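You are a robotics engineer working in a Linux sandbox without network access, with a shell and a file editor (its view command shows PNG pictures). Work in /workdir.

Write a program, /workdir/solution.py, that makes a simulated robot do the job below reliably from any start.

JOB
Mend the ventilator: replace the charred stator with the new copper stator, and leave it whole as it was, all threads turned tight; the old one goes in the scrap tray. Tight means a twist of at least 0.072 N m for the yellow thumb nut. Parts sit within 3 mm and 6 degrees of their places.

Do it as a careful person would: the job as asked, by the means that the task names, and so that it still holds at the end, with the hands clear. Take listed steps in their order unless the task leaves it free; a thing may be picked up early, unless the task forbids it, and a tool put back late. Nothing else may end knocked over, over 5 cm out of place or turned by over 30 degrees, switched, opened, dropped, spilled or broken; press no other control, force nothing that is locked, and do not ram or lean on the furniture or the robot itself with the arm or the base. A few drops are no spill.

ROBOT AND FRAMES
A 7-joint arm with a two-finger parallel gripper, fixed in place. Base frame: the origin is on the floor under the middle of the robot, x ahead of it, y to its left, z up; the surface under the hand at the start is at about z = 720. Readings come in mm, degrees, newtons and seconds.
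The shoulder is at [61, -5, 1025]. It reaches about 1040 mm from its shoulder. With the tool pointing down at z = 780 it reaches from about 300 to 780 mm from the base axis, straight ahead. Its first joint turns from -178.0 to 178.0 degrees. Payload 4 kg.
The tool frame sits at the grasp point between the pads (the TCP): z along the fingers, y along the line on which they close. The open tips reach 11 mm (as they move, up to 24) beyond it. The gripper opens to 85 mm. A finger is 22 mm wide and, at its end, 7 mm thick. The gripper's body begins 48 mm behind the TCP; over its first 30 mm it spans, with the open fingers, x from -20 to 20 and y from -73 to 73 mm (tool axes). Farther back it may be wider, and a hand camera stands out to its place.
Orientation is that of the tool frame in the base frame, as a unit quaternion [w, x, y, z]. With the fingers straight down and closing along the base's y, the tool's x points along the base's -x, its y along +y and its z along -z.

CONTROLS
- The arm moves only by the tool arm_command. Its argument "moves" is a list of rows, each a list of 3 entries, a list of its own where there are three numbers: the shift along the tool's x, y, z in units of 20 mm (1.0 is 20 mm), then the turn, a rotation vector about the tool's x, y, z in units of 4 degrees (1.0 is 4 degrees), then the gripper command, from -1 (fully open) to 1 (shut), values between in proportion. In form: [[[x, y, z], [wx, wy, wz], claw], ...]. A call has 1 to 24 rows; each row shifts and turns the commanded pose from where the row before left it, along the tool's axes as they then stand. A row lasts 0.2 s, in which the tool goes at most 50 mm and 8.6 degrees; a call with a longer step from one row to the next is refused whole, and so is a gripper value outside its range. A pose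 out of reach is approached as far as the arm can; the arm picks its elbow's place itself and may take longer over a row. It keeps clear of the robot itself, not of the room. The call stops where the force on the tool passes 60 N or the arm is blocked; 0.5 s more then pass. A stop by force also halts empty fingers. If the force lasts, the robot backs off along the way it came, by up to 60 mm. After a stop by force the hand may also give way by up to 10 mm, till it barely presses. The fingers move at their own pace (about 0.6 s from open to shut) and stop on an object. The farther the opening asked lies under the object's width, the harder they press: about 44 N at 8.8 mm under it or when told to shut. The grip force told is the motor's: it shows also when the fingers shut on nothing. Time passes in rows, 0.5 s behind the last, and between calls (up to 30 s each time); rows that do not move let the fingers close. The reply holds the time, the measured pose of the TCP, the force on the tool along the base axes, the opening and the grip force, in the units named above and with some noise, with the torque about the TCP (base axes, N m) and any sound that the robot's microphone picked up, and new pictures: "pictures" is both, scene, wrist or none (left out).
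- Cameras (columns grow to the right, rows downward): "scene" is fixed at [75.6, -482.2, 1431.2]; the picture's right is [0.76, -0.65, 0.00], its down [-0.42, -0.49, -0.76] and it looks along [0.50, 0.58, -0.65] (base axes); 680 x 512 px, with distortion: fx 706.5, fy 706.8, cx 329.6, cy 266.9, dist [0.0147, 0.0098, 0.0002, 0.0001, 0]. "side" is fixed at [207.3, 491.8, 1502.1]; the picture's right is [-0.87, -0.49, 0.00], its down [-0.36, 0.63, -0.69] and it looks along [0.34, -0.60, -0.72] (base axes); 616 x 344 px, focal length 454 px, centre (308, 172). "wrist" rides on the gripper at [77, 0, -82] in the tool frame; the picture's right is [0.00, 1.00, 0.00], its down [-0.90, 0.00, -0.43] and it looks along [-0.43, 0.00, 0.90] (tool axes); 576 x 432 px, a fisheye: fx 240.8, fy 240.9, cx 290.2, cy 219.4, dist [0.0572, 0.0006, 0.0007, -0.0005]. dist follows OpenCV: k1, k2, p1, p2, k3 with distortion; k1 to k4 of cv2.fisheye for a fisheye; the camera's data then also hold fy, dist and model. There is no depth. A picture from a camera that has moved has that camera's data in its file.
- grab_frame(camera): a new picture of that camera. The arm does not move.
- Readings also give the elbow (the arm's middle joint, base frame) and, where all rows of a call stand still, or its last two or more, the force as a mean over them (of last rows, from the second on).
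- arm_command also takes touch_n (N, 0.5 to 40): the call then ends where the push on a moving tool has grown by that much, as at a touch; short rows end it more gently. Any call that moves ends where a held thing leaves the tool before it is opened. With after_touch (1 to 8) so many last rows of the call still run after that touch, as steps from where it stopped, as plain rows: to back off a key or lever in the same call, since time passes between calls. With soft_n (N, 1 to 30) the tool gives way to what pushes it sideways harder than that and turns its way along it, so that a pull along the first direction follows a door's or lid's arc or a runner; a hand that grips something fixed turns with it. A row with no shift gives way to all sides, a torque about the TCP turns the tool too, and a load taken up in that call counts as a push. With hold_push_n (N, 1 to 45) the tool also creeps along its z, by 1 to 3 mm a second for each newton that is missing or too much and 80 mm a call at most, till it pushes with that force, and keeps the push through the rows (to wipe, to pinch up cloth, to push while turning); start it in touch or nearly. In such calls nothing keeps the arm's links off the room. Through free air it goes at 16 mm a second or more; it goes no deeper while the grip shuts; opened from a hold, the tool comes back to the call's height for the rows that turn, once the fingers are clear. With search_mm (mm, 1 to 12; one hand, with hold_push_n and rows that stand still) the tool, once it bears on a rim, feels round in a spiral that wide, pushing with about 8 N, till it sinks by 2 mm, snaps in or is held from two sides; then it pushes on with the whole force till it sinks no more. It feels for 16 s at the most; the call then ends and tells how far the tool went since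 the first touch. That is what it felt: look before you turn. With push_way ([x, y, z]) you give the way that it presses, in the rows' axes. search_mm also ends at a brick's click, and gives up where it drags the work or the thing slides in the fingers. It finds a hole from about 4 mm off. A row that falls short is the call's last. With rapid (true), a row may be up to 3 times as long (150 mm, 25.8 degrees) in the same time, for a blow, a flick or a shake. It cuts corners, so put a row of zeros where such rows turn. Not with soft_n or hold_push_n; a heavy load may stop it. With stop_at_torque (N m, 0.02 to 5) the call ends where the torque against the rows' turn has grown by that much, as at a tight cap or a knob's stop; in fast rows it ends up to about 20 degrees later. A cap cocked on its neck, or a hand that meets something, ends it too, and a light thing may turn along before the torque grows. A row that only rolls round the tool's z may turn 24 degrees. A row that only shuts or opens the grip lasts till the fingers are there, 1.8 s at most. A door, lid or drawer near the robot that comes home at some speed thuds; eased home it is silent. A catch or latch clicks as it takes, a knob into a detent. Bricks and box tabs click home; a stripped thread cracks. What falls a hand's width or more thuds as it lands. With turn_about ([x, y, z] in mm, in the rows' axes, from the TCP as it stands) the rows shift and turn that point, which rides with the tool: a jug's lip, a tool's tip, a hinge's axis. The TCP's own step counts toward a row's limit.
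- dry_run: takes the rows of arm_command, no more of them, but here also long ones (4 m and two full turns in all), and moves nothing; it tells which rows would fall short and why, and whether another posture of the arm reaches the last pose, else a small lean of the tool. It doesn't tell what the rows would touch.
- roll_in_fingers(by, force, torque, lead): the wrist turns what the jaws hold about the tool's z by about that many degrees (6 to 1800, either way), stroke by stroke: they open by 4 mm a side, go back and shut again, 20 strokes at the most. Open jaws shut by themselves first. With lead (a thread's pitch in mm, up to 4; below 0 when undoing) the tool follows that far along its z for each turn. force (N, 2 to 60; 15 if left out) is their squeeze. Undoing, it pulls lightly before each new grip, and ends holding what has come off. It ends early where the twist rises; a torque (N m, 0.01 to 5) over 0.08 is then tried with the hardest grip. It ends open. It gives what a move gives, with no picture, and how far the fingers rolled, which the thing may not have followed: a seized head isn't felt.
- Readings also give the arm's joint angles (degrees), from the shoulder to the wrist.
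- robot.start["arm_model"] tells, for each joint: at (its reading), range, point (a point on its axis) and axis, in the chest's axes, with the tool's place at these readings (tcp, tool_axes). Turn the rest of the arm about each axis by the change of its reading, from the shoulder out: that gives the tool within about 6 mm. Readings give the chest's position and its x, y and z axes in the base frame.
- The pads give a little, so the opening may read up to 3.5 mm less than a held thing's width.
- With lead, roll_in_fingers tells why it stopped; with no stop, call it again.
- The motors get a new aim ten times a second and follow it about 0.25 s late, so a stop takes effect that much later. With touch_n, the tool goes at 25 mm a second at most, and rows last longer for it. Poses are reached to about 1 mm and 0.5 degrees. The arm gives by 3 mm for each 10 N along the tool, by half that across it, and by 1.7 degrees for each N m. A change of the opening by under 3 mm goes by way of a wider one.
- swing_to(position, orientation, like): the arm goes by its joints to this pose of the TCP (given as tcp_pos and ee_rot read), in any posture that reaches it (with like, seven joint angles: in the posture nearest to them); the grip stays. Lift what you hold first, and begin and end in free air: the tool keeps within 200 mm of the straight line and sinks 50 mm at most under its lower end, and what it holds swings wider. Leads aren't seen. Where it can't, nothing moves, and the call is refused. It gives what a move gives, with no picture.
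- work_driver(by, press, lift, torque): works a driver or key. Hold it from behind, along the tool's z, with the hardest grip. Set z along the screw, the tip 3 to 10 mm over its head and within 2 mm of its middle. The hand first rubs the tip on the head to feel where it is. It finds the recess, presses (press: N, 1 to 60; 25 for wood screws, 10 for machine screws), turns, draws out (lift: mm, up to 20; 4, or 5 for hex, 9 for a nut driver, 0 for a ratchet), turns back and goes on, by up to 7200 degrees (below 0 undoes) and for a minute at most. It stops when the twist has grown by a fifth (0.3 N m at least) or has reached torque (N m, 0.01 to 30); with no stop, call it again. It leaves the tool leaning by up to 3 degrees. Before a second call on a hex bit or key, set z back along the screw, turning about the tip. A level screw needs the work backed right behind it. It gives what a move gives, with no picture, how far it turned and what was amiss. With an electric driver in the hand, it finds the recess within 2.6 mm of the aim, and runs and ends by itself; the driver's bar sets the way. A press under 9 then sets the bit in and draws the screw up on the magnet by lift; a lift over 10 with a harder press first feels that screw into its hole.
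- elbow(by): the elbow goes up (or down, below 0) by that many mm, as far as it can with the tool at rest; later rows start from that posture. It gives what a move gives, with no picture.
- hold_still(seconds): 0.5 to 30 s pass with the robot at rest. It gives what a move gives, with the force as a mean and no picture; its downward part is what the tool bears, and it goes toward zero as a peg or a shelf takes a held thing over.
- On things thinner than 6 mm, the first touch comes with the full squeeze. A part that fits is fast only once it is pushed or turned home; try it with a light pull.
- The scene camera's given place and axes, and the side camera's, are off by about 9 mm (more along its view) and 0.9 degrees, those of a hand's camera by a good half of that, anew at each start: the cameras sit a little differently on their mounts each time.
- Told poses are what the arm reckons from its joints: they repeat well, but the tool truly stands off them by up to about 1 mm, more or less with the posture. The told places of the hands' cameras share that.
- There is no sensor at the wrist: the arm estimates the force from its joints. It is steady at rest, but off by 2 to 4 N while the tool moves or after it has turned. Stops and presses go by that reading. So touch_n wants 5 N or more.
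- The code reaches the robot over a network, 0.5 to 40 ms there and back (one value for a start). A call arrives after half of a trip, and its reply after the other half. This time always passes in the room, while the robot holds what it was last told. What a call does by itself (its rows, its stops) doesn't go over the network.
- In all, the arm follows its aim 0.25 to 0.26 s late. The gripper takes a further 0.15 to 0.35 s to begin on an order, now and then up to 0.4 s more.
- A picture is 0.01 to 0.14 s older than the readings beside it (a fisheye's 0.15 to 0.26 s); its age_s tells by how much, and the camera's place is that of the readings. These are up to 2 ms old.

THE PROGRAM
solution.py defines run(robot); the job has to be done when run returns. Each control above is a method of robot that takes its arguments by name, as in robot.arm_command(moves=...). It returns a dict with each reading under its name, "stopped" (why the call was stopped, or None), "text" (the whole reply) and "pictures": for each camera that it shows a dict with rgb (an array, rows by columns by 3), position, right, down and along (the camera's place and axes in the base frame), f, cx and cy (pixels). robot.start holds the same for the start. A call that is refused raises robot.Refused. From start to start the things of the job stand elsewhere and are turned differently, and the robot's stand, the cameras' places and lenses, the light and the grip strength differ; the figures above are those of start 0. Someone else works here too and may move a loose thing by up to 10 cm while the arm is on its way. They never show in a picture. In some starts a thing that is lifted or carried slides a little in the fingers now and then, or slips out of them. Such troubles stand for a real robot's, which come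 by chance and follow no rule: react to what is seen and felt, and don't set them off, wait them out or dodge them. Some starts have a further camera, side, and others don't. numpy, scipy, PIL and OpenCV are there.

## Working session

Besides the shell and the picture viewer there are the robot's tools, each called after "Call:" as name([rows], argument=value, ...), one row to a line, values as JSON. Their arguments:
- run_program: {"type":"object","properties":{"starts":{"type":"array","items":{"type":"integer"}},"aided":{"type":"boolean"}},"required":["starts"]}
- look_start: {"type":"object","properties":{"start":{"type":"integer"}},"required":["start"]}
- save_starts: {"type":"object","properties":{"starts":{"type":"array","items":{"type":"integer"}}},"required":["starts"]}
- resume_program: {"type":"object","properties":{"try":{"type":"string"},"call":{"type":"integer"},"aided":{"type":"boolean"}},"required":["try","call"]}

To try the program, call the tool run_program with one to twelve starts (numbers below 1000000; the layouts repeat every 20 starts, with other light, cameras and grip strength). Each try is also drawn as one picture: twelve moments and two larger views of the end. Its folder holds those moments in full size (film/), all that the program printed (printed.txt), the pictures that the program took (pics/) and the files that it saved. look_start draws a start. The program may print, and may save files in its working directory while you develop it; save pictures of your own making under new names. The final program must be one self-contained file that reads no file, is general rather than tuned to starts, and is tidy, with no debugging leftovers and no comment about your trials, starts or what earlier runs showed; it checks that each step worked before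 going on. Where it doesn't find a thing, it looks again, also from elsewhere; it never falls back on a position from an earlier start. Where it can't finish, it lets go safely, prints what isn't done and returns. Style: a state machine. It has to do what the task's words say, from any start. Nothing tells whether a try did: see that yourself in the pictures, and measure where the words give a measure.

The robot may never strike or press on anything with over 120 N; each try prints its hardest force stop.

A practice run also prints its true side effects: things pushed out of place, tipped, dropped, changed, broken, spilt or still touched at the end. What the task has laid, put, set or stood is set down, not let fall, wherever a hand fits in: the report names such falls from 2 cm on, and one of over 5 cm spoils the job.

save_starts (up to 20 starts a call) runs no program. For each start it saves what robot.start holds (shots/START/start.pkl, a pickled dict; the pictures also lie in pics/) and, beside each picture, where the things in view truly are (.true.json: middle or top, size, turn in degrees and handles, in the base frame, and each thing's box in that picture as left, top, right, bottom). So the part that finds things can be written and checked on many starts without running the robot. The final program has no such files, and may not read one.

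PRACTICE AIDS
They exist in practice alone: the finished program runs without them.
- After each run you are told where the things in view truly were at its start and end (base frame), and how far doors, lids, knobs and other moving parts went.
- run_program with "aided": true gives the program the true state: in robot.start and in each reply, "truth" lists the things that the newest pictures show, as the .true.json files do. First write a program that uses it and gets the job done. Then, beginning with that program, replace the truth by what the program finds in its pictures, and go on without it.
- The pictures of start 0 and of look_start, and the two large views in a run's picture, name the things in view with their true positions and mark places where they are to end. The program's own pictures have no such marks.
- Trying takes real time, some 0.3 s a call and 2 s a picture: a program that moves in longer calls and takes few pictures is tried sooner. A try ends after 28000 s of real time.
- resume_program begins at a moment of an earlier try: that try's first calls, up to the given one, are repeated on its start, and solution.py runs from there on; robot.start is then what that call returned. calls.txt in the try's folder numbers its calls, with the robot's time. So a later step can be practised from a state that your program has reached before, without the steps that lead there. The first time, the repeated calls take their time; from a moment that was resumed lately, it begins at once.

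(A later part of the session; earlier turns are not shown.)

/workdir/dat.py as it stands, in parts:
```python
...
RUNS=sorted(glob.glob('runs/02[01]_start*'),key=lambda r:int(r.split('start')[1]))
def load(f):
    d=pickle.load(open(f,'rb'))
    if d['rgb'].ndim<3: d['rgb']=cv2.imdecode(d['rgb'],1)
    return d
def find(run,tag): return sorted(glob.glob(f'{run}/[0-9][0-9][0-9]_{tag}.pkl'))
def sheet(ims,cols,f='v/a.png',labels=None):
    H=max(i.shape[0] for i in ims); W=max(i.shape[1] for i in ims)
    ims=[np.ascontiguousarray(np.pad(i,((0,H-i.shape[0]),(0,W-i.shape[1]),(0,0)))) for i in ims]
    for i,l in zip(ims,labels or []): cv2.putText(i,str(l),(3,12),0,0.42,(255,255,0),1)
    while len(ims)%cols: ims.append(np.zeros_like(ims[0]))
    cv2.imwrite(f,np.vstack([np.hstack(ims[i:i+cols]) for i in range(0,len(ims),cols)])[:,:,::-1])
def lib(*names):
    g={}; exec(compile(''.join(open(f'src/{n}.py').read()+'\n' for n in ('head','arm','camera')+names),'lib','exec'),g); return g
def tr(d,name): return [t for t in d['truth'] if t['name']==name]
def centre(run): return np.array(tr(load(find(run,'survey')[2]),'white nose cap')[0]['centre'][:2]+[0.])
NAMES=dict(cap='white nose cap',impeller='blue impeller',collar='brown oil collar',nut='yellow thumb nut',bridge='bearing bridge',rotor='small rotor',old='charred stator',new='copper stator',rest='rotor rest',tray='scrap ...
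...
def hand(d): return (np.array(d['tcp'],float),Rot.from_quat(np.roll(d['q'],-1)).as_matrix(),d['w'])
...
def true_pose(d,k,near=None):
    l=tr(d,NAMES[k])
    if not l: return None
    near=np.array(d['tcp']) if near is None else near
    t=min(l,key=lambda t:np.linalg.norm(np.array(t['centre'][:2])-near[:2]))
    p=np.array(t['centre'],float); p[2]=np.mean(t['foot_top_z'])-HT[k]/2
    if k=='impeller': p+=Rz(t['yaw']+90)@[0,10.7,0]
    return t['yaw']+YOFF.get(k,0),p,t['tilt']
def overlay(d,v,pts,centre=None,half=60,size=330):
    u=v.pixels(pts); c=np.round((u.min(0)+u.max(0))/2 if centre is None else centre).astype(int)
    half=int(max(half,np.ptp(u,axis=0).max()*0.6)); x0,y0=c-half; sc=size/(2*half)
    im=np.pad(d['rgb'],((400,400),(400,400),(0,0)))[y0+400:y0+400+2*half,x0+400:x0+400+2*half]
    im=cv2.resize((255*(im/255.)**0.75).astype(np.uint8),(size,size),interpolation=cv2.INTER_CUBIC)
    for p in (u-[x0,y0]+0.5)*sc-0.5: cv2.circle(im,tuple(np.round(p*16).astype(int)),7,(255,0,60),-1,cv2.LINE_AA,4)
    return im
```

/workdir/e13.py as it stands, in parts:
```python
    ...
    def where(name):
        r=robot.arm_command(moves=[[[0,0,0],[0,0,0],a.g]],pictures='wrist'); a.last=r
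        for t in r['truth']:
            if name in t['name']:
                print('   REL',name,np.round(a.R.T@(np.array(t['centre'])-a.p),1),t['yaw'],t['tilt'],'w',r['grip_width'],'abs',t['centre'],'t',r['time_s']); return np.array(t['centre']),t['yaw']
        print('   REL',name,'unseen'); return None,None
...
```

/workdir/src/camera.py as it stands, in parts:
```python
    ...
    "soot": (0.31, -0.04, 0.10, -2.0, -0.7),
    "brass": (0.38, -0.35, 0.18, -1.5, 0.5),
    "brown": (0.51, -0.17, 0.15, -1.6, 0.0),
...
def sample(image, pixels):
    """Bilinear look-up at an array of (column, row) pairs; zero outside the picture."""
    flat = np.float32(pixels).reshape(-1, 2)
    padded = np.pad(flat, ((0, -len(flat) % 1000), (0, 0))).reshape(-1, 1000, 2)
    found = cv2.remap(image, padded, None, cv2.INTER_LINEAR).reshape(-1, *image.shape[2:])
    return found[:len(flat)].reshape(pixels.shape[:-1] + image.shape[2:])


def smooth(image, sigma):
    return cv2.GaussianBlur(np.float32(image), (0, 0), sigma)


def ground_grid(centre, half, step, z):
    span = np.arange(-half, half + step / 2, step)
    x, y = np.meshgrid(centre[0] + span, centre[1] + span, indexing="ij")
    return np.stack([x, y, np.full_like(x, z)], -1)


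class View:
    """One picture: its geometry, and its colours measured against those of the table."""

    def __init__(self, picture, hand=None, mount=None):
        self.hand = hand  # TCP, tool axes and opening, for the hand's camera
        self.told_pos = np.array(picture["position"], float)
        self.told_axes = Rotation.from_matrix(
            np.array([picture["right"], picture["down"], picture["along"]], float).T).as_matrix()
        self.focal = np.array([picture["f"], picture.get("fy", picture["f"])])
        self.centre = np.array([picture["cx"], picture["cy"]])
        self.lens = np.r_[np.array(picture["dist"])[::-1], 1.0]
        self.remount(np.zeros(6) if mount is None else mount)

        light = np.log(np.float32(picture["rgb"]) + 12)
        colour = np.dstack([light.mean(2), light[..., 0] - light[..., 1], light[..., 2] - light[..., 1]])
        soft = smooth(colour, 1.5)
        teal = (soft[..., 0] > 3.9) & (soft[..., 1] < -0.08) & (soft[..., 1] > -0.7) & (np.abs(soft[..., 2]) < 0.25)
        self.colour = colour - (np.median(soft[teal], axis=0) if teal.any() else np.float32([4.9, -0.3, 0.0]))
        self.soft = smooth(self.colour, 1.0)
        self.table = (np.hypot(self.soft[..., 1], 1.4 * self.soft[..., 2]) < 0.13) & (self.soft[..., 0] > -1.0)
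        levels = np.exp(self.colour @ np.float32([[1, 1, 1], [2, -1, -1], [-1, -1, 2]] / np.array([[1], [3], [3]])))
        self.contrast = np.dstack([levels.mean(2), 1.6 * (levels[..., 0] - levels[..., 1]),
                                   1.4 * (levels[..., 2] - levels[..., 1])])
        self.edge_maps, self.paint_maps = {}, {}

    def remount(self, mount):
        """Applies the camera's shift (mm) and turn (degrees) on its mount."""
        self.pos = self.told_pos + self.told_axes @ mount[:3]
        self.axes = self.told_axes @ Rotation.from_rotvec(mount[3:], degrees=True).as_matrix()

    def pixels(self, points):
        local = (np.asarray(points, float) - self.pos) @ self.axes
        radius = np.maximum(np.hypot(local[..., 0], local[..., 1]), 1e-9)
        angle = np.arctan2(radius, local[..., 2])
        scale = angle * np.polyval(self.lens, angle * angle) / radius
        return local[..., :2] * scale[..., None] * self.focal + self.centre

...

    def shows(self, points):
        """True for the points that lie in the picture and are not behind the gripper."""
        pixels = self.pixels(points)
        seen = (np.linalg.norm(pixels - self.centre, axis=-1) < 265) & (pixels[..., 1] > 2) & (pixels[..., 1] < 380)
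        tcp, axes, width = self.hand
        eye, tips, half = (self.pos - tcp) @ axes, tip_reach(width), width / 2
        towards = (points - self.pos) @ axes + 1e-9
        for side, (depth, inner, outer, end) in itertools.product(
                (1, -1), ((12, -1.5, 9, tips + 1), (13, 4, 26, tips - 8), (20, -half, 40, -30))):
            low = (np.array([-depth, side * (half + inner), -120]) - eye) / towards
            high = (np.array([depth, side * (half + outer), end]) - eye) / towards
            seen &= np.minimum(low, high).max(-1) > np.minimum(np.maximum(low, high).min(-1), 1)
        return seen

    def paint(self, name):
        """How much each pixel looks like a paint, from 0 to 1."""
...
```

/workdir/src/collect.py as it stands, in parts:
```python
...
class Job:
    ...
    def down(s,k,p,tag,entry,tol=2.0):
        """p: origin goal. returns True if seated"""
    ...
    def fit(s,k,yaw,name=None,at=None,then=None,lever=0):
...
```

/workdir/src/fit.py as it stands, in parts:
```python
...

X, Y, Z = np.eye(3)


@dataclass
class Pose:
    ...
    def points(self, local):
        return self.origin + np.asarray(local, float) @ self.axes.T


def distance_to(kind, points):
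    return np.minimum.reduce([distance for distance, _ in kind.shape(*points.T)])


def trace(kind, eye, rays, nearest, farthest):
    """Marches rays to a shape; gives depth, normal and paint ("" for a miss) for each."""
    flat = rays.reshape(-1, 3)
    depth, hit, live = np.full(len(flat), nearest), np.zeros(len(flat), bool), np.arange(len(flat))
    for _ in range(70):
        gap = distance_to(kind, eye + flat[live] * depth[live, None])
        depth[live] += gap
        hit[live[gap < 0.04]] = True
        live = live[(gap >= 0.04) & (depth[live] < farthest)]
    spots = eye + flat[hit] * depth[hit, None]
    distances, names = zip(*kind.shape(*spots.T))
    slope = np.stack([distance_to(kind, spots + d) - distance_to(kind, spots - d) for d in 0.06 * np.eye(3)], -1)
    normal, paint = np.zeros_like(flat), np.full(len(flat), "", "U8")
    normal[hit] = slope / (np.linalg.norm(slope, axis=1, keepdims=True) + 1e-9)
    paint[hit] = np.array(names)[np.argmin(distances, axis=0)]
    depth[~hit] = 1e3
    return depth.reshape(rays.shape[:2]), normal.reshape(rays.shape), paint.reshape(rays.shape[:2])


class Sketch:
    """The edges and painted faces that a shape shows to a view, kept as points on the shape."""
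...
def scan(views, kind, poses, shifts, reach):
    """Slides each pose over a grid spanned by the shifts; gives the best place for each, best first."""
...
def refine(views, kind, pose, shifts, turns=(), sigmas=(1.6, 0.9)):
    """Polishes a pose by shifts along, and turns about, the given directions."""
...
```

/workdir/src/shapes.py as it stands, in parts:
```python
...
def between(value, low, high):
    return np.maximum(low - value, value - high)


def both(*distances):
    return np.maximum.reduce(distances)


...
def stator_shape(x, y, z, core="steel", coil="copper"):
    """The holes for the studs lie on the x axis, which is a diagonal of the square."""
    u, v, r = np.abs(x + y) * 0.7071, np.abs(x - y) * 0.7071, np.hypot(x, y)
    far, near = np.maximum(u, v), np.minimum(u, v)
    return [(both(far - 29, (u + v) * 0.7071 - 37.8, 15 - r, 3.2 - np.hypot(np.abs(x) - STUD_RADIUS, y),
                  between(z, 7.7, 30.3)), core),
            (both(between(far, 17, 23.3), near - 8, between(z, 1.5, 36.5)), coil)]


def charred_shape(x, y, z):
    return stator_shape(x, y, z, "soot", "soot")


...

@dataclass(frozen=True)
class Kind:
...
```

View /workdir/v/a.png

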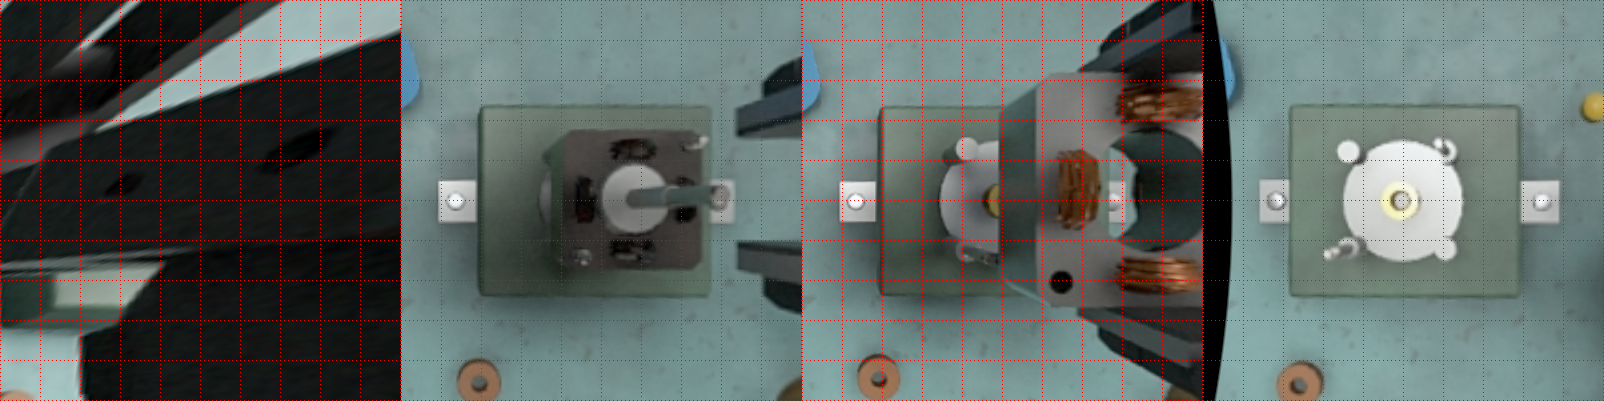

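```bash
cd /workdir && cat > src/head.py <<'E'
"""Mends the ventilator: takes it apart, swaps the charred stator for the copper one and builds it up again.

Everything is located with the hand camera, by fitting each part's shape to the pictures. A state machine
takes the parts through STEPS one by one and looks at the outcome of each. Units are mm, degrees and newtons.
"""
import copy
import functools
import itertools
from dataclasses import dataclass, replace

import cv2
import numpy as np
from scipy.optimize import least_squares, minimize
from scipy.spatial.transform import Rotation

E
cat > src/arm.py <<'E'
# ---------------------------------------------------------------- the arm

X, Y, Z = np.eye(3)
STILL = [0.0, 0.0, 0.0]


class Setback(Exception):
    """A step did not work out; the state machine decides what comes next."""


def turned(axis, degrees):
    return Rotation.from_rotvec(axis * degrees, degrees=True).as_matrix()


def spin(degrees):
    return turned(Z, degrees)


def attitude(yaw, pitch=0.0):
    """Tool axes: fingers down, pitched about the closing line so that the camera rises, then turned by yaw."""
    return spin(yaw) @ turned(Y, 180 + pitch)


def wrap(angle, period=360.0):
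    return (angle + period / 2) % period - period / 2


def heading(vector):
    return np.degrees(np.arctan2(vector[1], vector[0]))


def apart(one, other):
    """The distance between two points as seen from above."""
    return np.linalg.norm(np.asarray(one)[..., :2] - other[:2], axis=-1)


def tip_reach(width):
    """How far the finger tips stand beyond the TCP at an opening."""
    return np.sqrt(57.5 ** 2 - (width / 2 - 5.5) ** 2) - 33.0


def claw_for(width):
    return float(np.clip(1 - width / 42.5, -1, 1))


@dataclass
class Hand:
    """A pose and opening of the hand. The yaw is not wrapped, so that the wrist never winds up."""
    pos: np.ndarray
    yaw: float
    pitch: float = 0.0
    width: float = 0.0

    @property
    def axes(self):
        return attitude(self.yaw, self.pitch)

    def at_height(self, z):
        return replace(self, pos=np.r_[self.pos[:2], z])

    def raised(self, rise):
        return replace(self, pos=self.pos + rise * Z)

    def towards(self, other, share):
        return Hand(*(a + share * (b - a) for a, b in zip(vars(self).values(), vars(other).values())))


class Arm:
    """Turns absolute poses into the robot's relative rows."""

    def __init__(self, robot):
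        self.robot, self.reply = robot, robot.start
        model = robot.start["arm_model"]
        shoulder, elbow, wrist = np.array(model["point"])[[1, 3, 5]]
        self.span = np.linalg.norm(elbow - shoulder) + np.linalg.norm(wrist - elbow) - 6
        self.pivot = robot.start["chest position"] + shoulder * [1, 0, 1] - np.linalg.norm(model["tcp"] - wrist) * Z
        self.aim = Hand(self.pos, 180.0, width=self.width)
        self.gripped = 0.0  # the width of what it carries
        self.resync()

    @property
    def pos(self):
        return np.array(self.reply["tcp_pos"], float)

    @property
    def axes(self):
        return Rotation.from_quat(np.roll(self.reply["ee_rot"], -1)).as_matrix()

    @property
    def width(self):
        return self.reply["grip_width"]

    @property
    def squeeze(self):
        return self.reply["grasp_force"]

    @property
    def carries(self):
        return 0 < self.gripped < 2 * self.width

    def ceiling(self, place):
        """The greatest height that the TCP reaches over a place with the fingers down."""
        return self.pivot[2] + np.sqrt(max(self.span ** 2 - apart(place, self.pivot) ** 2, 0))

    def bearing(self, place):
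        return heading(place - self.pivot)

    def resync(self):
        """After a stop the commanded pose is the measured one."""
        self.aim_axes = self.axes
        yaw = self.aim.yaw + wrap(heading(self.aim_axes[:, 1]) - 90 - self.aim.yaw)
        along = spin(-yaw) @ self.aim_axes[:, 2]
        self.aim = Hand(self.pos, yaw, np.degrees(np.arctan2(-along[0], -along[2])), self.aim.width)

    def send(self, rows, **options):
        """Runs rows; returns True if a touch or the push controller ended them."""
        for first in range(0, len(rows), 24):
            try:
                self.reply = self.robot.arm_command(moves=rows[first:first + 24], **options)
            except self.robot.Refused as refusal:
                self.resync()
                raise Setback(f"the arm refused: {refusal}")
            why = self.reply["stopped"] or ("out of reach" if "out of reach" in self.reply["text"] else "")
            ended = bool(why) or "hold_push_n" in options
            if ended:
                self.resync()
            if "left the tool" in why or (self.gripped and not self.carries):
                raise Setback("it slipped out of the fingers")
            if why and not {"touch_n", "hold_push_n"} & set(options):
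                raise Setback("the arm was stopped: " + why[:80])
            if ended:
                return True
        return False

    def still_rows(self, count):
        return [[STILL, STILL, claw_for(self.aim.width)]] * count

    def move(self, goal, step=40.0, rest=0, **options):
        """Goes to a pose in a straight line. The fingers stay as they are."""
        start, axes, rows = self.aim, self.aim_axes, []
        turn = np.hypot(goal.yaw - start.yaw, goal.pitch - start.pitch)
        count = int(max(1, np.ceil(np.linalg.norm(goal.pos - start.pos) / step), np.ceil(turn / 7.5)))
        for row in range(count):
            ahead = start.towards(goal, (row + 1) / count).axes
            shift = axes.T @ (goal.pos - start.pos) / count
            roll = Rotation.from_matrix(axes.T @ ahead).as_rotvec(degrees=True)
            rows.append([(shift / 20).tolist(), (roll / 4).tolist(), claw_for(start.width)])
            axes = ahead
        self.aim, self.aim_axes = replace(goal, width=start.width), axes
        return self.send(rows + self.still_rows(rest), **options)

    def to_height(self, z, **options):
        return self.move(self.aim.at_height(z), **options)

    def touch_down(self, z, force=6.0, step=3.0):
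        """Sinks towards z; returns True if something was met on the way."""
        return self.to_height(z, step=step, touch_n=force)

    def grip(self, width):
        self.aim = replace(self.aim, width=width)
        self.send(self.still_rows(2))

    def feel_around(self):
        """Bears down lightly and spirals until the held part sinks in."""
        self.send(self.still_rows(2), hold_push_n=8, search_mm=4, push_way=(self.aim_axes.T @ -Z).tolist())

    def swing(self, pos):
        """Takes up the working posture, elbow up, at a place in free air."""
        try:
            self.reply = self.robot.swing_to(position=list(map(float, pos)), orientation=[0, 0.7071, -0.7071, 0],
                                             like=[float(self.bearing(pos)), 20, 0, 85, 0, 75, -90])
        except self.robot.Refused as refusal:
            raise Setback(f"the arm refused: {refusal}")
        self.aim = replace(self.aim, yaw=90.0)
        self.resync()

    @staticmethod
    def turn_rows(angle, width):
        count = int(np.ceil(abs(angle) / 23.9))
        return [[STILL, [0.0, 0.0, -angle / count / 4], claw_for(width)]] * count

    def turn_about(self, lever, angle):
        """Turns about the upright axis that lies lever mm along the tool's x."""
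        pivot = self.aim.pos + lever * self.aim_axes[:, 0]
        self.aim_axes = spin(angle) @ self.aim_axes
        self.aim = replace(self.aim, pos=pivot - lever * self.aim_axes[:, 0], yaw=self.aim.yaw + angle)
        self.send(self.turn_rows(angle, self.aim.width), turn_about=[lever, 0, 0], rapid=True)

    def strokes(self, lever, angle, count, shut):
        """Grips, turns about that axis, lets go and turns back, count times."""
        stroke = ([[STILL, STILL, claw_for(shut)]] + self.turn_rows(angle, shut)
                  + self.still_rows(1) + self.turn_rows(-angle, self.aim.width))
        per_call = 24 // len(stroke)
        for done in range(0, count, per_call):
            self.send(stroke * min(per_call, count - done), turn_about=[lever, 0, 0], rapid=True)


E
python - <<'E'
s=open('/workdir/src/camera.py').read()
s=s.replace('''    def __init__(self, picture, hand=None, mount=None):
        self.hand = hand  # TCP, tool axes and opening, for the hand's camera''','''    def __init__(self, picture, hand, mount):
        self.hand = hand  # TCP, tool axes and opening''')
s=s.replace('"""One picture: its geometry','"""A picture of the hand camera: its geometry')
s=s.replace("self.remount(np.zeros(6) if mount is None else mount)","self.remount(mount)")
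s=s.replace('np.array([picture["f"], picture.get("fy", picture["f"])])','np.array([picture["f"], picture["fy"]])')
s=s.replace("        self.edge_maps, self.paint_maps = {}, {}\n","        self.blind = np.zeros(self.table.shape, np.uint8)\n        self.edge_maps, self.paint_maps = {}, {}\n")
s=s.replace('''    def shows(self, points):
        """True for the points that lie in the picture and are not behind the gripper."""''','''    def without(self, clouds):
        """The same view, blind where these clouds of points stand."""
        view = copy.copy(self)
        view.blind = self.blind.copy()
        for points in clouds:
            outline = cv2.convexHull(np.int32(np.clip(self.pixels(points), -2000, 2000).round()))
            cv2.fillConvexPoly(view.blind, outline, 255)
            cv2.polylines(view.blind, [outline], True, 255, 3)
        return view

    def shows(self, points):
        """True for the points that lie in the picture, not in a blind area and not behind the gripper."""''')
s=s.replace("        tcp, axes, width = self.hand\n","        seen &= sample(self.blind, pixels) < 128\n        tcp, axes, width = self.hand\n")
s=s.replace('''    flat = np.float32(pixels).reshape(-1, 2)
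    padded = np.pad(flat, ((0, -len(flat) % 1000), (0, 0))).reshape(-1, 1000, 2)''','''    flat = np.float32(pixels).reshape(-1, 2)
    padded = np.pad(flat, ((0, 1000 - len(flat) % 1000), (0, 0))).reshape(-1, 1000, 2)''')
s=s.rstrip()+'\n\n\n'
open('/workdir/src/camera.py','w').write(s)

s=open('/workdir/src/shapes.py').read()
a=s.index('@dataclass(frozen=True)')
s=s[:a]+'''def frame_shape(x, y, z):
    """The fan's base, posts and studs, roughly."""
    r = np.hypot(x, y)
    return [(both(r - radius, between(z, 0, height)), "steel")
            for radius, height in ((88, 8), (72, PLATE_HEIGHT), (37, 80))]


@dataclass(frozen=True)
class Kind:
    """What a thing looks like, and how it is handled. Heights are those of its underside."""
    shape: object
    radius: float
    height: float
    period: float  # the turn after which it looks the same; 0 if it is round
    paint: str  # the colour by which it is spotted from afar
    seat: float = 0.0  # above the table when it is fitted
    entry: float = 0.0  # above the table when it is just off its shaft or studs
    grip: float = 0.0  # under the TCP when it is held
    width: float = 0.0  # between the pads
    holds: tuple = tuple(range(0, 360, 15))  # the hand's yaws that suit it, against its own


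STUD_RADIUS, PLATE_HEIGHT, REST_SEAT, TRAY_FLOOR = 32.4, 26.0, 13.0, 4.0
NUT = Kind(nut_shape, 7, 15, 0, "yellow", 72, 80, 31, 13.3)
STATOR = Kind(stator_shape, 40, 38, 180, "copper", 38, 73, 32, 58, (45, 135, 225, 315))
KINDS = {
    "cap": Kind(cap_shape, 12, 21, 0, "white", 126, 132, 27, 22.5),
    "impeller": Kind(impeller_shape, 74, 22, 120, "blue", 104, 132, 38, 29),
    "collar": Kind(collar_shape, 12, 8, 0, "brown", 94, 132, 25.5, 23.5),
    "nut 1": NUT,
    "nut 2": NUT,
    "bridge": Kind(bridge_shape, 40, 26, 180, "steel", 68, 121, 40.5, 21, (22.5, 157.5, 202.5, 337.5)),
    "rotor": Kind(rotor_shape, 14, 105, 0, "steel", 27, 80, 103, 6),
    "old stator": replace(STATOR, shape=charred_shape, paint="soot"),
    "new stator": STATOR,
    "rest": Kind(rest_shape, 24, 22, 0, "wood"),
    "tray": Kind(tray_shape, 82, 28, 90, "red"),
    "frame": Kind(frame_shape, 88, 80, 0, "steel"),
}


def distance_to(kind, points):
    return np.minimum.reduce([distance for distance, _ in kind.shape(*points.T)])


def normals(kind, points):
    slope = np.stack([distance_to(kind, points + d) - distance_to(kind, points - d) for d in 0.06 * np.eye(3)], -1)
    return slope / (np.linalg.norm(slope, axis=1, keepdims=True) + 1e-9)


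@functools.cache
def cloud(kind):
    """Points all over a shape's surface."""
    step = np.clip(kind.radius / 12, 1.5, 4)
    span = np.arange(-kind.radius - 2, kind.radius + 2, step)
    grid = np.stack(np.meshgrid(span, span, np.arange(-1, kind.height + 2, step)), -1).reshape(-1, 3)
    near = grid[np.abs(distance_to(kind, grid)) < step / 2]
    return near - distance_to(kind, near)[:, None] * normals(kind, near)


'''
open('/workdir/src/shapes.py','w').write(s)

s=open('/workdir/src/fit.py').read()
s=s.replace("\nX, Y, Z = np.eye(3)\n\n","\n")
s=s.replace('''def distance_to(kind, points):
    return np.minimum.reduce([distance for distance, _ in kind.shape(*points.T)])


''','')
s=s.replace('''    slope = np.stack([distance_to(kind, spots + d) - distance_to(kind, spots - d) for d in 0.06 * np.eye(3)], -1)
''','').replace("slope / (np.linalg.norm(slope, axis=1, keepdims=True) + 1e-9)","normals(kind, spots)")
s=s.replace('''        return self.origin + np.asarray(local, float) @ self.axes.T
''','''        return self.origin + np.asarray(local, float) @ self.axes.T

    def spun(self, degrees, about):
        """Turned about the upright through one of its own points."""
        axes = spin(degrees) @ self.axes
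        return Pose(axes, self.points(about) - axes @ about)
''')
s+='''

def resting(kind, axes, place):
    """The pose in which a thing with these axes lies on a surface, its bulk over the place."""
    points = cloud(kind) @ axes.T
    return Pose(axes, place - np.r_[points[:, :2].mean(0), points[:, 2].min() if axes[2, 2] < 0.9 else 0])


def ways_to_lie(kind, toppled):
    """The axes with which a thing can rest on a flat surface."""
    period = int(kind.period)
    ways = [spin(yaw) for yaw in range(0, period or 1, 15)]
    if toppled:
        sides = [turned(X, 90) @ spin(turn) for turn in ((45, 135) if kind.width == STATOR.width else (0,))]
        if kind.radius < 5 * kind.height and kind.height > 10 and kind.radius < 50:
            ways += [spin(yaw) @ side for yaw in range(0, 360, 15) for side in sides]
        if kind.width != STATOR.width and 10 < kind.height < 50:
            ways += [spin(yaw) @ turned(X, 180) for yaw in range(0, period or 1, 15)]
    return ways


def spot(views, kind, ground, ways):
    """Looks for a thing over a grid of ground points (NaN where it cannot be); gives its likeliest pose."""
    valid = np.isfinite(ground[..., 2])
    spots = np.nan_to_num(ground) + min(kind.height * 0.7, 22) * Z
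    shown = [view.shows(spots) & valid for view in views]
    seen = sum(sample(view.paint(kind.paint), view.pixels(spots)) * where for view, where in zip(views, shown))
    size = kind.radius / (ground[1, 0, 0] - ground[0, 0, 0]) * 0.6
    density = smooth(seen / np.maximum(sum(shown), 1), max(size, 1))
    peaks = np.argwhere(valid & (density == cv2.dilate(density, np.ones((7, 7)))) & (density > 0.02))
    best = Pose(np.eye(3), ground[0, 0])
    for peak in sorted(map(tuple, peaks), key=lambda peak: -density[peak])[:5]:
        near = sorted((view for view, where in zip(views, shown) if where[peak]),
                      key=lambda view: np.linalg.norm(view.pos - ground[peak]))[:3]
        if near:
            guesses = scan(near[:1], kind, [resting(kind, axes, ground[peak]) for axes in ways], [X, Y], 14)
            for guess in guesses[:3]:
                pose = refine(near, kind, guess, [X, Y], [Z] if kind.period or guess.tilt > 5 else [], (2.0, 1.2))
                best = max(best, pose, key=lambda pose: pose.score)
    return best


'''
open('/workdir/src/fit.py','w').write(s)
E
cat > src/terrain.py <<'E'
# ---------------------------------------------------------------- what stands on the table


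def widen(image, cells):
    return cv2.dilate(np.float32(image), cv2.getStructuringElement(cv2.MORPH_ELLIPSE, (2 * cells + 1,) * 2))


@functools.cache
def hand_cloud(width):
    """Points all over the hand, its camera and the wrist, in tool axes."""
    half, tips = width / 2, tip_reach(width)
    boxes = [((-11, half, -25), (11, half + 8, tips)), ((-13, half + 4, -50), (13, min(half + 26, 73), tips - 24)),
             ((-20, 0, -80), (20, 73, -38)), ((40, 0, -120), (103, 26, -57))]
    points = [point for box in boxes
              for point in itertools.product(*(np.linspace(a, b, int((b - a) / 12) + 2) for a, b in zip(*box)))]
    points += [(radius * np.cos(angle), radius * np.sin(angle), z) for angle in np.linspace(0, np.pi, 12)
               for radius, z in [(30, -78)] + [(47, z) for z in range(-78, -360, -15)]]
    return np.concatenate([points, np.array(points) * [1, -1, 1]])


class Terrain:
    """A map of the table: where the pictures last showed it bare, and how high things stand on it."""
    CELL = 5.0

    def __init__(self, centre):
        self.level = centre[2]
        self.grid = ground_grid(centre, 500, self.CELL, self.level)
        self.misses = np.full(self.grid.shape[:2], 2)  # pictures in a row that did not show the cell bare
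        self.ever_bare = np.zeros(self.misses.shape, bool)

    def cells(self, points):
        index = np.rint((points[..., :2] - self.grid[0, 0, :2]) / self.CELL).astype(int).clip(0, len(self.grid) - 1)
        return index[..., 0], index[..., 1]

    def update(self, view):
        shown = view.shows(self.grid) & (apart(self.grid, view.pos) < 1.5 * (view.pos[2] - self.level))
        bare = sample(np.float32(view.table), view.pixels(self.grid)) > 0.5
        self.misses[shown] = np.where(bare, 0, self.misses + 1)[shown]
        self.ever_bare |= shown & bare

    def top(self):
        """The cells within the table's outline."""
        solid = cv2.morphologyEx(np.uint8(self.ever_bare), cv2.MORPH_OPEN, np.ones((5, 5)))
        outlines = cv2.findContours(solid, cv2.RETR_EXTERNAL, cv2.CHAIN_APPROX_SIMPLE)[0]
        if not outlines:
            raise Setback("the table is not in sight")
        return cv2.fillConvexPoly(np.zeros_like(solid), cv2.convexHull(max(outlines, key=cv2.contourArea)), 1) > 0

    def relief(self, clouds):
        relief = np.zeros(self.misses.shape, np.float32)
        for points in clouds:
            np.maximum.at(relief, self.cells(points), points[:, 2] - self.level)
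        return relief

    def strangers(self, clouds):
        """The heights of what the clouds do not explain. Anything large is taken for a leaning, tall sheet."""
        blocked = (self.misses >= 2) & (widen(self.relief(clouds), 3) == 0)
        blocked = cv2.morphologyEx(np.uint8(blocked), cv2.MORPH_OPEN, np.ones((2, 2)))
        core = (cv2.blur(np.float32(blocked), (31, 31)) > 0.8) & self.top()
        filled = cv2.morphologyEx(blocked, cv2.MORPH_CLOSE, np.ones((9, 9)))
        large = cv2.dilate(np.uint8(core), np.ones((27, 27))) * filled > 0
        rows = np.arange(len(large))[:, None]
        depth = (rows - np.maximum.accumulate(np.where(large, 0, rows), axis=0)) * self.CELL
        return np.where(large, np.minimum(30 + 2.8 * depth, 280), 40.0 * blocked) * self.top()

    def floor(self, heights, hand, body):
        """The lowest height of the TCP at which a body that moves with the hand clears everything."""
        points = body @ hand.axes.T
        return self.level + (heights[self.cells(hand.pos + points)] - points[:, 2]).max()


E
cat > t_map.py <<'E'
import sys,time; from dat import *
cv2.setNumThreads(1)
globals().update(lib('shapes','fit','terrain')); M=pickle.load(open('mounts.pkl','rb')); np.set_printoptions(suppress=True,precision=1,linewidth=170)
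KN={'new':'new stator','old':'old stator','nut':'nut 1'}
ims=[]
for r in RUNS[int(sys.argv[1])::2]:
    t0=time.time(); C=centre(r)+[0,0,720]; ds=[load(f) for f in find(r,'survey')]; vs=[View(d,hand(d),M[r][1]) for d in ds]
    v0=View(ds[0],hand(ds[0]),np.zeros(6)); g=ground_grid(C+[30,40,0],400,5,824); P=spot([v0],KINDS['impeller'],g,ways_to_lie(KINDS['impeller'],False))
    out=f"{r[9:]:8s} imp {(P.origin-C)[:2]} {P.score:.2f}"
    things={'frame':Pose(np.eye(3),C),'impeller':Pose(spin(-90),C+104*Z),'cap':Pose(np.eye(3),C+126*Z)}
    cl=lambda:[p.points(cloud(KINDS[n])) for n,p in things.items()]
    T=Terrain(C)
    for v in vs: T.update(v.without(cl()))
    for k in ('tray','rest','new'):
        K=KINDS[KN.get(k,k)]; g=T.grid.copy(); g[...,2][~T.top()|(T.strangers(cl())>60)]=np.nan
        P=spot([v.without(cl()) for v in vs],K,g,ways_to_lie(K,False)); things[KN.get(k,k)]=P
        tp=[x for x in (true_pose(d,k) for d in ds) if x]
        out+=f" | {k} {(P.origin-tp[-1][1])[:2] if tp else P.origin-C} {wrap(P.yaw-tp[-1][0],K.period) if tp and K.period else 0:.0f} {P.score:.2f}"
    print(out,round(time.time()-t0,1),flush=True)
    def draw():
        h=np.maximum(T.strangers(cl()),T.relief(cl())); im=cv2.applyColorMap(np.uint8(np.sqrt(h/280)*255),cv2.COLORMAP_JET)[...,::-1].copy(); im[~T.top()]=0
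        return cv2.resize(im[50:,15:-15],None,fx=1.5,fy=1.5,interpolation=cv2.INTER_NEAREST)
    ims.append(draw())
pickle.dump(ims,open(f'v/m{sys.argv[1]}.pkl','wb'))
E
export OMP_NUM_THREADS=1; (python t_map.py 0 > v/t1.txt 2>&1 & python t_map.py 1 > v/t2.txt 2>&1; wait); cat v/t1.txt v/t2.txt; python -c "
from dat import *
sheet(pickle.load(open('v/m0.pkl','rb'))+pickle.load(open('v/m1.pkl','rb')),5)"
```

```text
start0   imp [-4.5  7.6] 0.65 | tray [-0.9  1.8] -0 0.79 | rest [-0.3  0.3] 0 0.77 | new [-0.5  0. ] -0 0.47 13.0
start2   imp [-3.6  2.7] 0.64 | tray [0.  0.8] -0 0.79 | rest [ 0.6 -0.5] 0 0.77 | new [-0.2 -1.7] -89 0.45 16.1
start5   imp [-0.4 -6.7] 0.59 | tray [-1.5  1.2] 0 0.79 | rest [-0.6  0. ] 0 0.76 | new [-1.2 -0.5] 89 0.46 11.4
start8   imp [-1. 12.] 0.62 | tray [-1.4  1.6] 0 0.78 | rest [-0.5  0.2] 0 0.76 | new [-0.3 -0.2] 1 0.46 12.1
start11  imp [-3.2 -5.3] 0.66 | tray [-0.7  0.7] 0 0.79 | rest [-0.3 -0.6] 0 0.76 | new [-0.2 -1.7] -1 0.45 11.9
start14  imp [-5.5  1. ] 0.66 | tray [-1.5  0.2] -0 0.79 | rest [-0.5 -1. ] 0 0.77 | new [-0.  -1.1] -0 0.56 12.0
start16  imp [ 2.2 -5.5] 0.58 | tray [-1.4 -0.1] 0 0.80 | rest [-0.2 -1.2] 0 0.77 | new [ 0.9 -1.6] -0 0.47 9.9
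start18  imp [-4.5 -0.5] 0.64 | tray [-2.2  2. ] -0 0.80 | rest [-1.4 -0.1] 0 0.77 | new [-0.7 -0.5] 0 0.51 9.0
start1   imp [8.3 4.1] 0.66 | tray [-1.1  0.8] -0 0.82 | rest [-0.4  0.1] 0 0.77 | new [-0.5 -0.1] -1 0.46 12.1
start3   imp [2.4 2.6] 0.64 | tray [-0.8  0.8] 0 0.79 | rest [-0.1 -0.3] 0 0.75 | new [-0.2 -1.3] 1 0.44 14.6
start6   imp [-6.1 -6.2] 0.60 | tray [-0.8  0.3] 0 0.81 | rest [-0.3 -0.9] 0 0.77 | new [-301.8 -657.9] -64 0.04 12.3
start9   imp [-4.9 -5.8] 0.63 | tray [-1.1  0.3] 0 0.80 | rest [ 0.2 -1.1] 0 0.77 | new [ 0.9 -0.3] 0 0.52 11.7
start13  imp [ 0.7 -6.5] 0.54 | tray [-0.8  1.1] -0 0.78 | rest [ 0.4 -0.4] 0 0.75 | new [ 0.1 -0.1] 0 0.51 11.3
start15  imp [-2.   3.5] 0.65 | tray [-0.7  2.2] 0 0.79 | rest [-1.2  0.8] 0 0.77 | new [-0.2  0.2] -0 0.50 12.5
start17  imp [-0.2  1.1] 0.66 | tray [-1.6  2.3] 0 0.80 | rest [-1.4  0.9] 0 0.76 | new [-1.4 -0.3] 0 0.45 10.4
```

View /workdir/v/a.png

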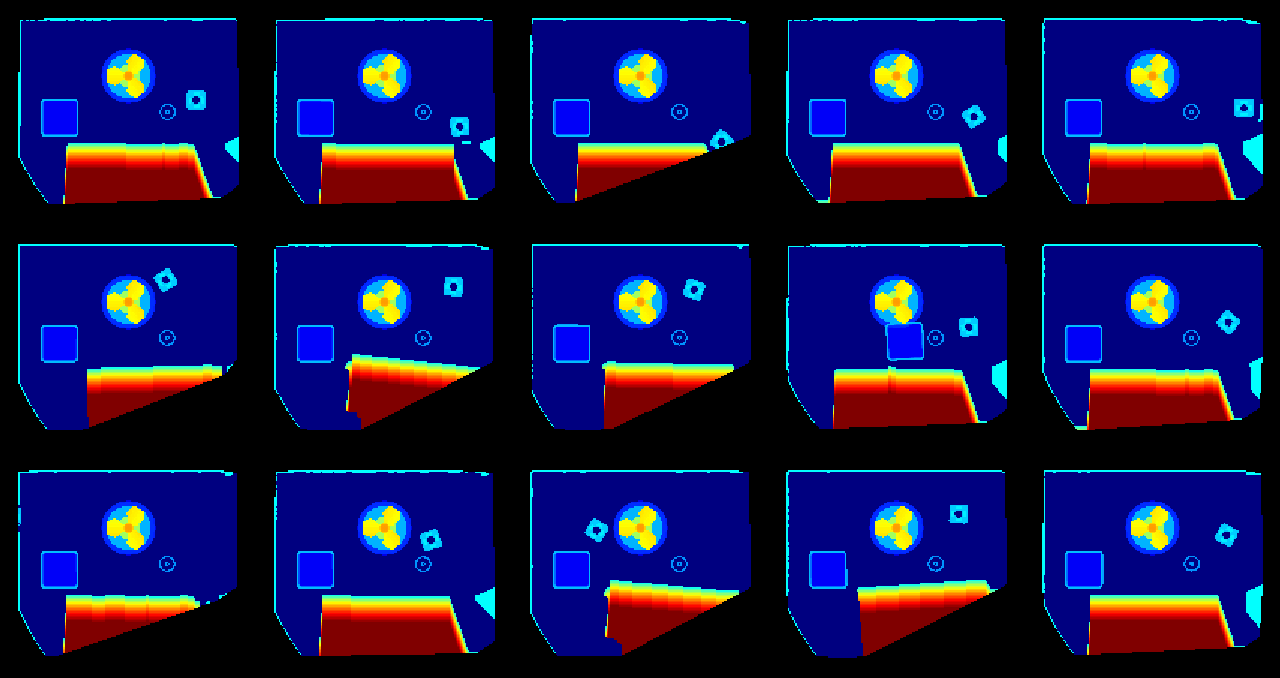

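```bash
cd /workdir && python - <<'E'
s=open('src/terrain.py').read()
s=s.replace('''        return cv2.fillConvexPoly(np.zeros_like(solid), cv2.convexHull(max(outlines, key=cv2.contourArea)), 1) > 0
''','''        corners = cv2.boxPoints(cv2.minAreaRect(max(outlines, key=cv2.contourArea)))
        return cv2.fillConvexPoly(np.zeros_like(solid), np.int32(corners.round()), 1) > 0
''')
open('src/terrain.py','w').write(s)
s=open('src/shapes.py').read()
a=s.index('    return [(both(far - 29'); b=s.index('def charred_shape')
s=s[:a]+'''    hole, layers = np.hypot(np.abs(x) - STUD_RADIUS, y) - 3.2, between(z, 7.7, 30.3)
    return [(both(far - 29, (u + v) * 0.7071 - 37.8, 15 - r, -hole, layers), core), (both(hole, layers), "shadow"),
            (both(between(far, 17, 23.3), near - 8, between(z, 1.5, 36.5)), coil)]


'''+s[b:]
s=s.replace('''    holds: tuple = tuple(range(0, 360, 15))  # the hand's yaws that suit it, against its own
''','''    holds: tuple = tuple(range(0, 360, 15))  # the hand's yaws that suit it, against its own
    sides: tuple = ()  # the turns about its axis with which it can lie on its side
    flank: float = 0.0  # how far along its axis it is taken when it lies so
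    flips: bool = False  # whether it can lie upside down, and looks different then
''')
s=s.replace('''"yellow", 72, 80, 31, 13.3)''','''"yellow", 72, 80, 31, 13.3, sides=(0,), flank=12)''')
s=s.replace('''"copper", 38, 73, 32, 58, (45, 135, 225, 315))''','''"copper", 38, 73, 32, 58, (45, 135, 225, 315), (45, 135), 19)''')
s=s.replace('''"white", 126, 132, 27, 22.5)''','''"white", 126, 132, 27, 22.5, sides=(0,), flank=12, flips=True)''')
s=s.replace('''"blue", 104, 132, 38, 29)''','''"blue", 104, 132, 38, 29, flips=True)''')
s=s.replace('''(22.5, 157.5, 202.5, 337.5))''','''(22.5, 157.5, 202.5, 337.5), (0,), 26, True)''')
s=s.replace('''"steel", 27, 80, 103, 6)''','''"steel", 27, 80, 103, 6, sides=(0,), flank=92)''')
open('src/shapes.py','w').write(s)
s=open('src/camera.py').read()
s=s.replace('''    "brass":''','''    "shadow": (0.15, 0.00, 0.50, -3.0, -1.0),
    "brass":''')
open('src/camera.py','w').write(s)
s=open('src/fit.py').read()
s=s[:s.index('def resting')]+'''def resting(kind, axes, place):
    """The pose in which a thing with these axes lies on a surface, its bulk over the place."""
    points = cloud(kind) @ axes.T
    return Pose(axes, place - np.r_[points[:, :2].mean(0), points[:, 2].min() if axes[2, 2] < 0.9 else 0])


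def ways_to_lie(kind, toppled):
    """The axes with which a thing can rest on a flat surface."""
    ways = [spin(yaw) for yaw in range(0, kind.period or 1, 15)]
    if toppled:
        ways += [way @ turned(X, 180) for way in ways if kind.flips]
        ways += [spin(yaw) @ turned(X, 90) @ spin(side) for yaw in range(0, 360, 15) for side in kind.sides]
    return ways


def best_fit(views, kind, poses, shifts, reach):
    """The best match to be had by shifting one of the poses and turning it about the upright."""
    guesses = scan(views[:1], kind, poses, shifts, reach)[:3]
    fits = [refine(views, kind, guess, shifts, [Z] if kind.period or 5 < guess.tilt < 175 else [])
            for guess in guesses if guess.score >= min(0.6 * guesses[0].score, guesses[0].score)]
    return max(fits, key=lambda pose: pose.score)


def spot(views, kind, ground, ways):
    """Looks for a thing over a grid of ground points (NaN where it cannot be); gives its likeliest pose."""
    valid = np.isfinite(ground[..., 2])
    spots = np.nan_to_num(ground) + min(kind.height * 0.7, 22) * Z
    shown = [view.shows(spots) & valid for view in views]
    seen = sum(sample(view.paint(kind.paint), view.pixels(spots)) * where for view, where in zip(views, shown))
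    size = 0.6 * kind.radius / (ground[1, 0, 0] - ground[0, 0, 0])
    density = smooth(seen / np.maximum(sum(shown), 1), max(size, 1))
    peaks = np.argwhere(valid & (density == cv2.dilate(density, np.ones((7, 7)))) & (density > 0.02))
    best = Pose(np.eye(3), spots[0, 0])
    for peak in sorted(map(tuple, peaks), key=lambda peak: -density[peak])[:5]:
        near = sorted((view for view, where in zip(views, shown) if where[peak]),
                      key=lambda view: np.linalg.norm(view.pos - ground[peak]))[:3]
        if near and best.score < 0.45:
            pose = best_fit(near, kind, [resting(kind, axes, ground[peak]) for axes in ways], [X, Y], 14)
            best = max(best, pose, key=lambda pose: pose.score)
    return best


'''
s=s.replace("    period: float  # the turn","    period: int  # the turn")
open('src/fit.py','w').write(s)
s=open('src/shapes.py').read().replace("    period: float  # the turn","    period: int  # the turn"); open('src/shapes.py','w').write(s)
E
cat > t_yaw.py <<'E'
from dat import *
cv2.setNumThreads(1)
globals().update(lib('shapes','fit','terrain')); M=pickle.load(open('mounts.pkl','rb')); np.set_printoptions(suppress=True,precision=2,linewidth=170)
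for tag,k,n in (('new_on_see','new','new stator'),('new_fit_held','new','new stator'),('new_fit_after','new','new stator'),('old_off_see','old','old stator')):
    E=[]
    for r in RUNS:
        for f in find(r,tag):
            d=load(f); v=View(d,hand(d),M[r][1]); y,p,t=true_pose(d,k); K=KINDS[n]
            if t>3 or np.linalg.norm(p[:2]-d['tcp'][:2])>20: continue
            P=best_fit([v],K,[Pose(a,p+[4,-3,0]) for a in ways_to_lie(K,False)],[X,Y],12); Q=refine([v],K,Pose(spin(y+90),p),[X,Y],[Z])
            E.append([wrap(P.yaw-y,180),P.score,P.score-Q.score])
    E=np.array(E); print(tag,len(E),E.min(0),E.max(0))
# dropped bridges
ims=[]
for r,tags in (('runs/020_start8',('bridge_drop','fail')),('runs/021_start1',('bridge_drop','fail')),('runs/021_start3',('bridge_drop','new_drop'))):
  for tag in tags:
    k='new' if 'new' in tag else 'bridge'; K=KINDS['new stator' if k=='new' else k]
    d=load(find(r,tag)[-1]); v=View(d,hand(d),M[r][1]); C=centre(r)+[0,0,720]; T=Terrain(C)
    for f in find(r,'survey'): e=load(f); T.update(View(e,hand(e),M[r][1]))
    things=[C+cloud(KINDS['frame']),C+27*Z+cloud(KINDS['rotor'])]
    g=T.grid.copy(); g[...,2][~T.top()|(T.strangers(things)>60)]=np.nan
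    import time; t=time.time(); P=spot([v.without(things)],K,g,ways_to_lie(K,True)); t=time.time()-t
    print(r[9:],tag,P.origin-C,round(P.tilt),round(P.yaw),round(P.score,2),round(t,1),[(np.array(x['centre'])-C,x['yaw'],x['tilt']) for x in tr(d,NAMES[k])])
    s=Sketch(v,K,P)
    if len(s.edge_points): ims.append(overlay(d,v,P.points(s.edge_points[:200]),half=40,size=260))
sheet(ims,6)
E
export OMP_NUM_THREADS=1; (python t_map.py 0 > v/t1.txt 2>&1 & python t_yaw.py > v/t2.txt 2>&1; wait); cut -c1-8,70- v/t1.txt; cat v/t2.txt
```

```text
start0   0.3] 0 0.77 | new [-0.5  0.2] -0 0.44 7.8
start2   -0.6] 0 0.75 | new [ 0.3 -1.3] 0 0.44 5.8
start5  -0. ] 0 0.75 | new [-1.4 -0.4] 1 0.44 8.1
start8   0. ] 0 0.75 | new [-0.  -0.2] 1 0.44 8.9
start11  -0.6] 0 0.75 | new [-0.1 -1.6] -1 0.41 6.9
start14 -0.9] 0 0.76 | new [ 0.  -1.2] -0 0.55 3.3
start16 -1.1] 0 0.77 | new [ 1.1 -1.7] -0 0.45 7.7
start18   0. ] 0 0.77 | new [-0.7 -0.4] 0 0.49 3.9
new_on_see 13 [-0.57  0.36  0.04] [0.52 0.46 0.09]
new_fit_held 12 [-0.82  0.24  0.02] [0.68 0.41 0.1 ]
new_fit_after 12 [-0.97  0.28  0.  ] [89.98  0.39  0.07]
old_off_see 14 [-89.65   0.32  -0.01] [89.93  0.39  0.04]
start8 bridge_drop [-115.86  -98.62   12.  ] 90 -72 0.44 6.1 [(array([-128., -103.,   11.]), -73.0, 90)]
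start8 fail [-115.52 -100.05   12.  ] 90 -71 0.34 4.7 [(array([-128., -103.,   11.]), -73.0, 90)]
start1 bridge_drop [ -96.43 -291.87   26.  ] 180 143 0.61 2.7 [(array([ -96., -293.,   13.]), 8.0, 180)]
start1 fail [ -96.33 -291.2    26.  ] 180 143 0.5 1.0 [(array([ -96., -293.,   13.]), 8.0, 180)]
start3 bridge_drop [-11.5  144.58   0.  ] 0 142 0.65 4.0 [(array([-11., 144.,  13.]), -82.0, 0)]
start3 new_drop [ 64.87 219.28   0.  ] 0 45 0.45 2.1 [(array([ 65., 221.,  19.]), 0.0, 0)]
```

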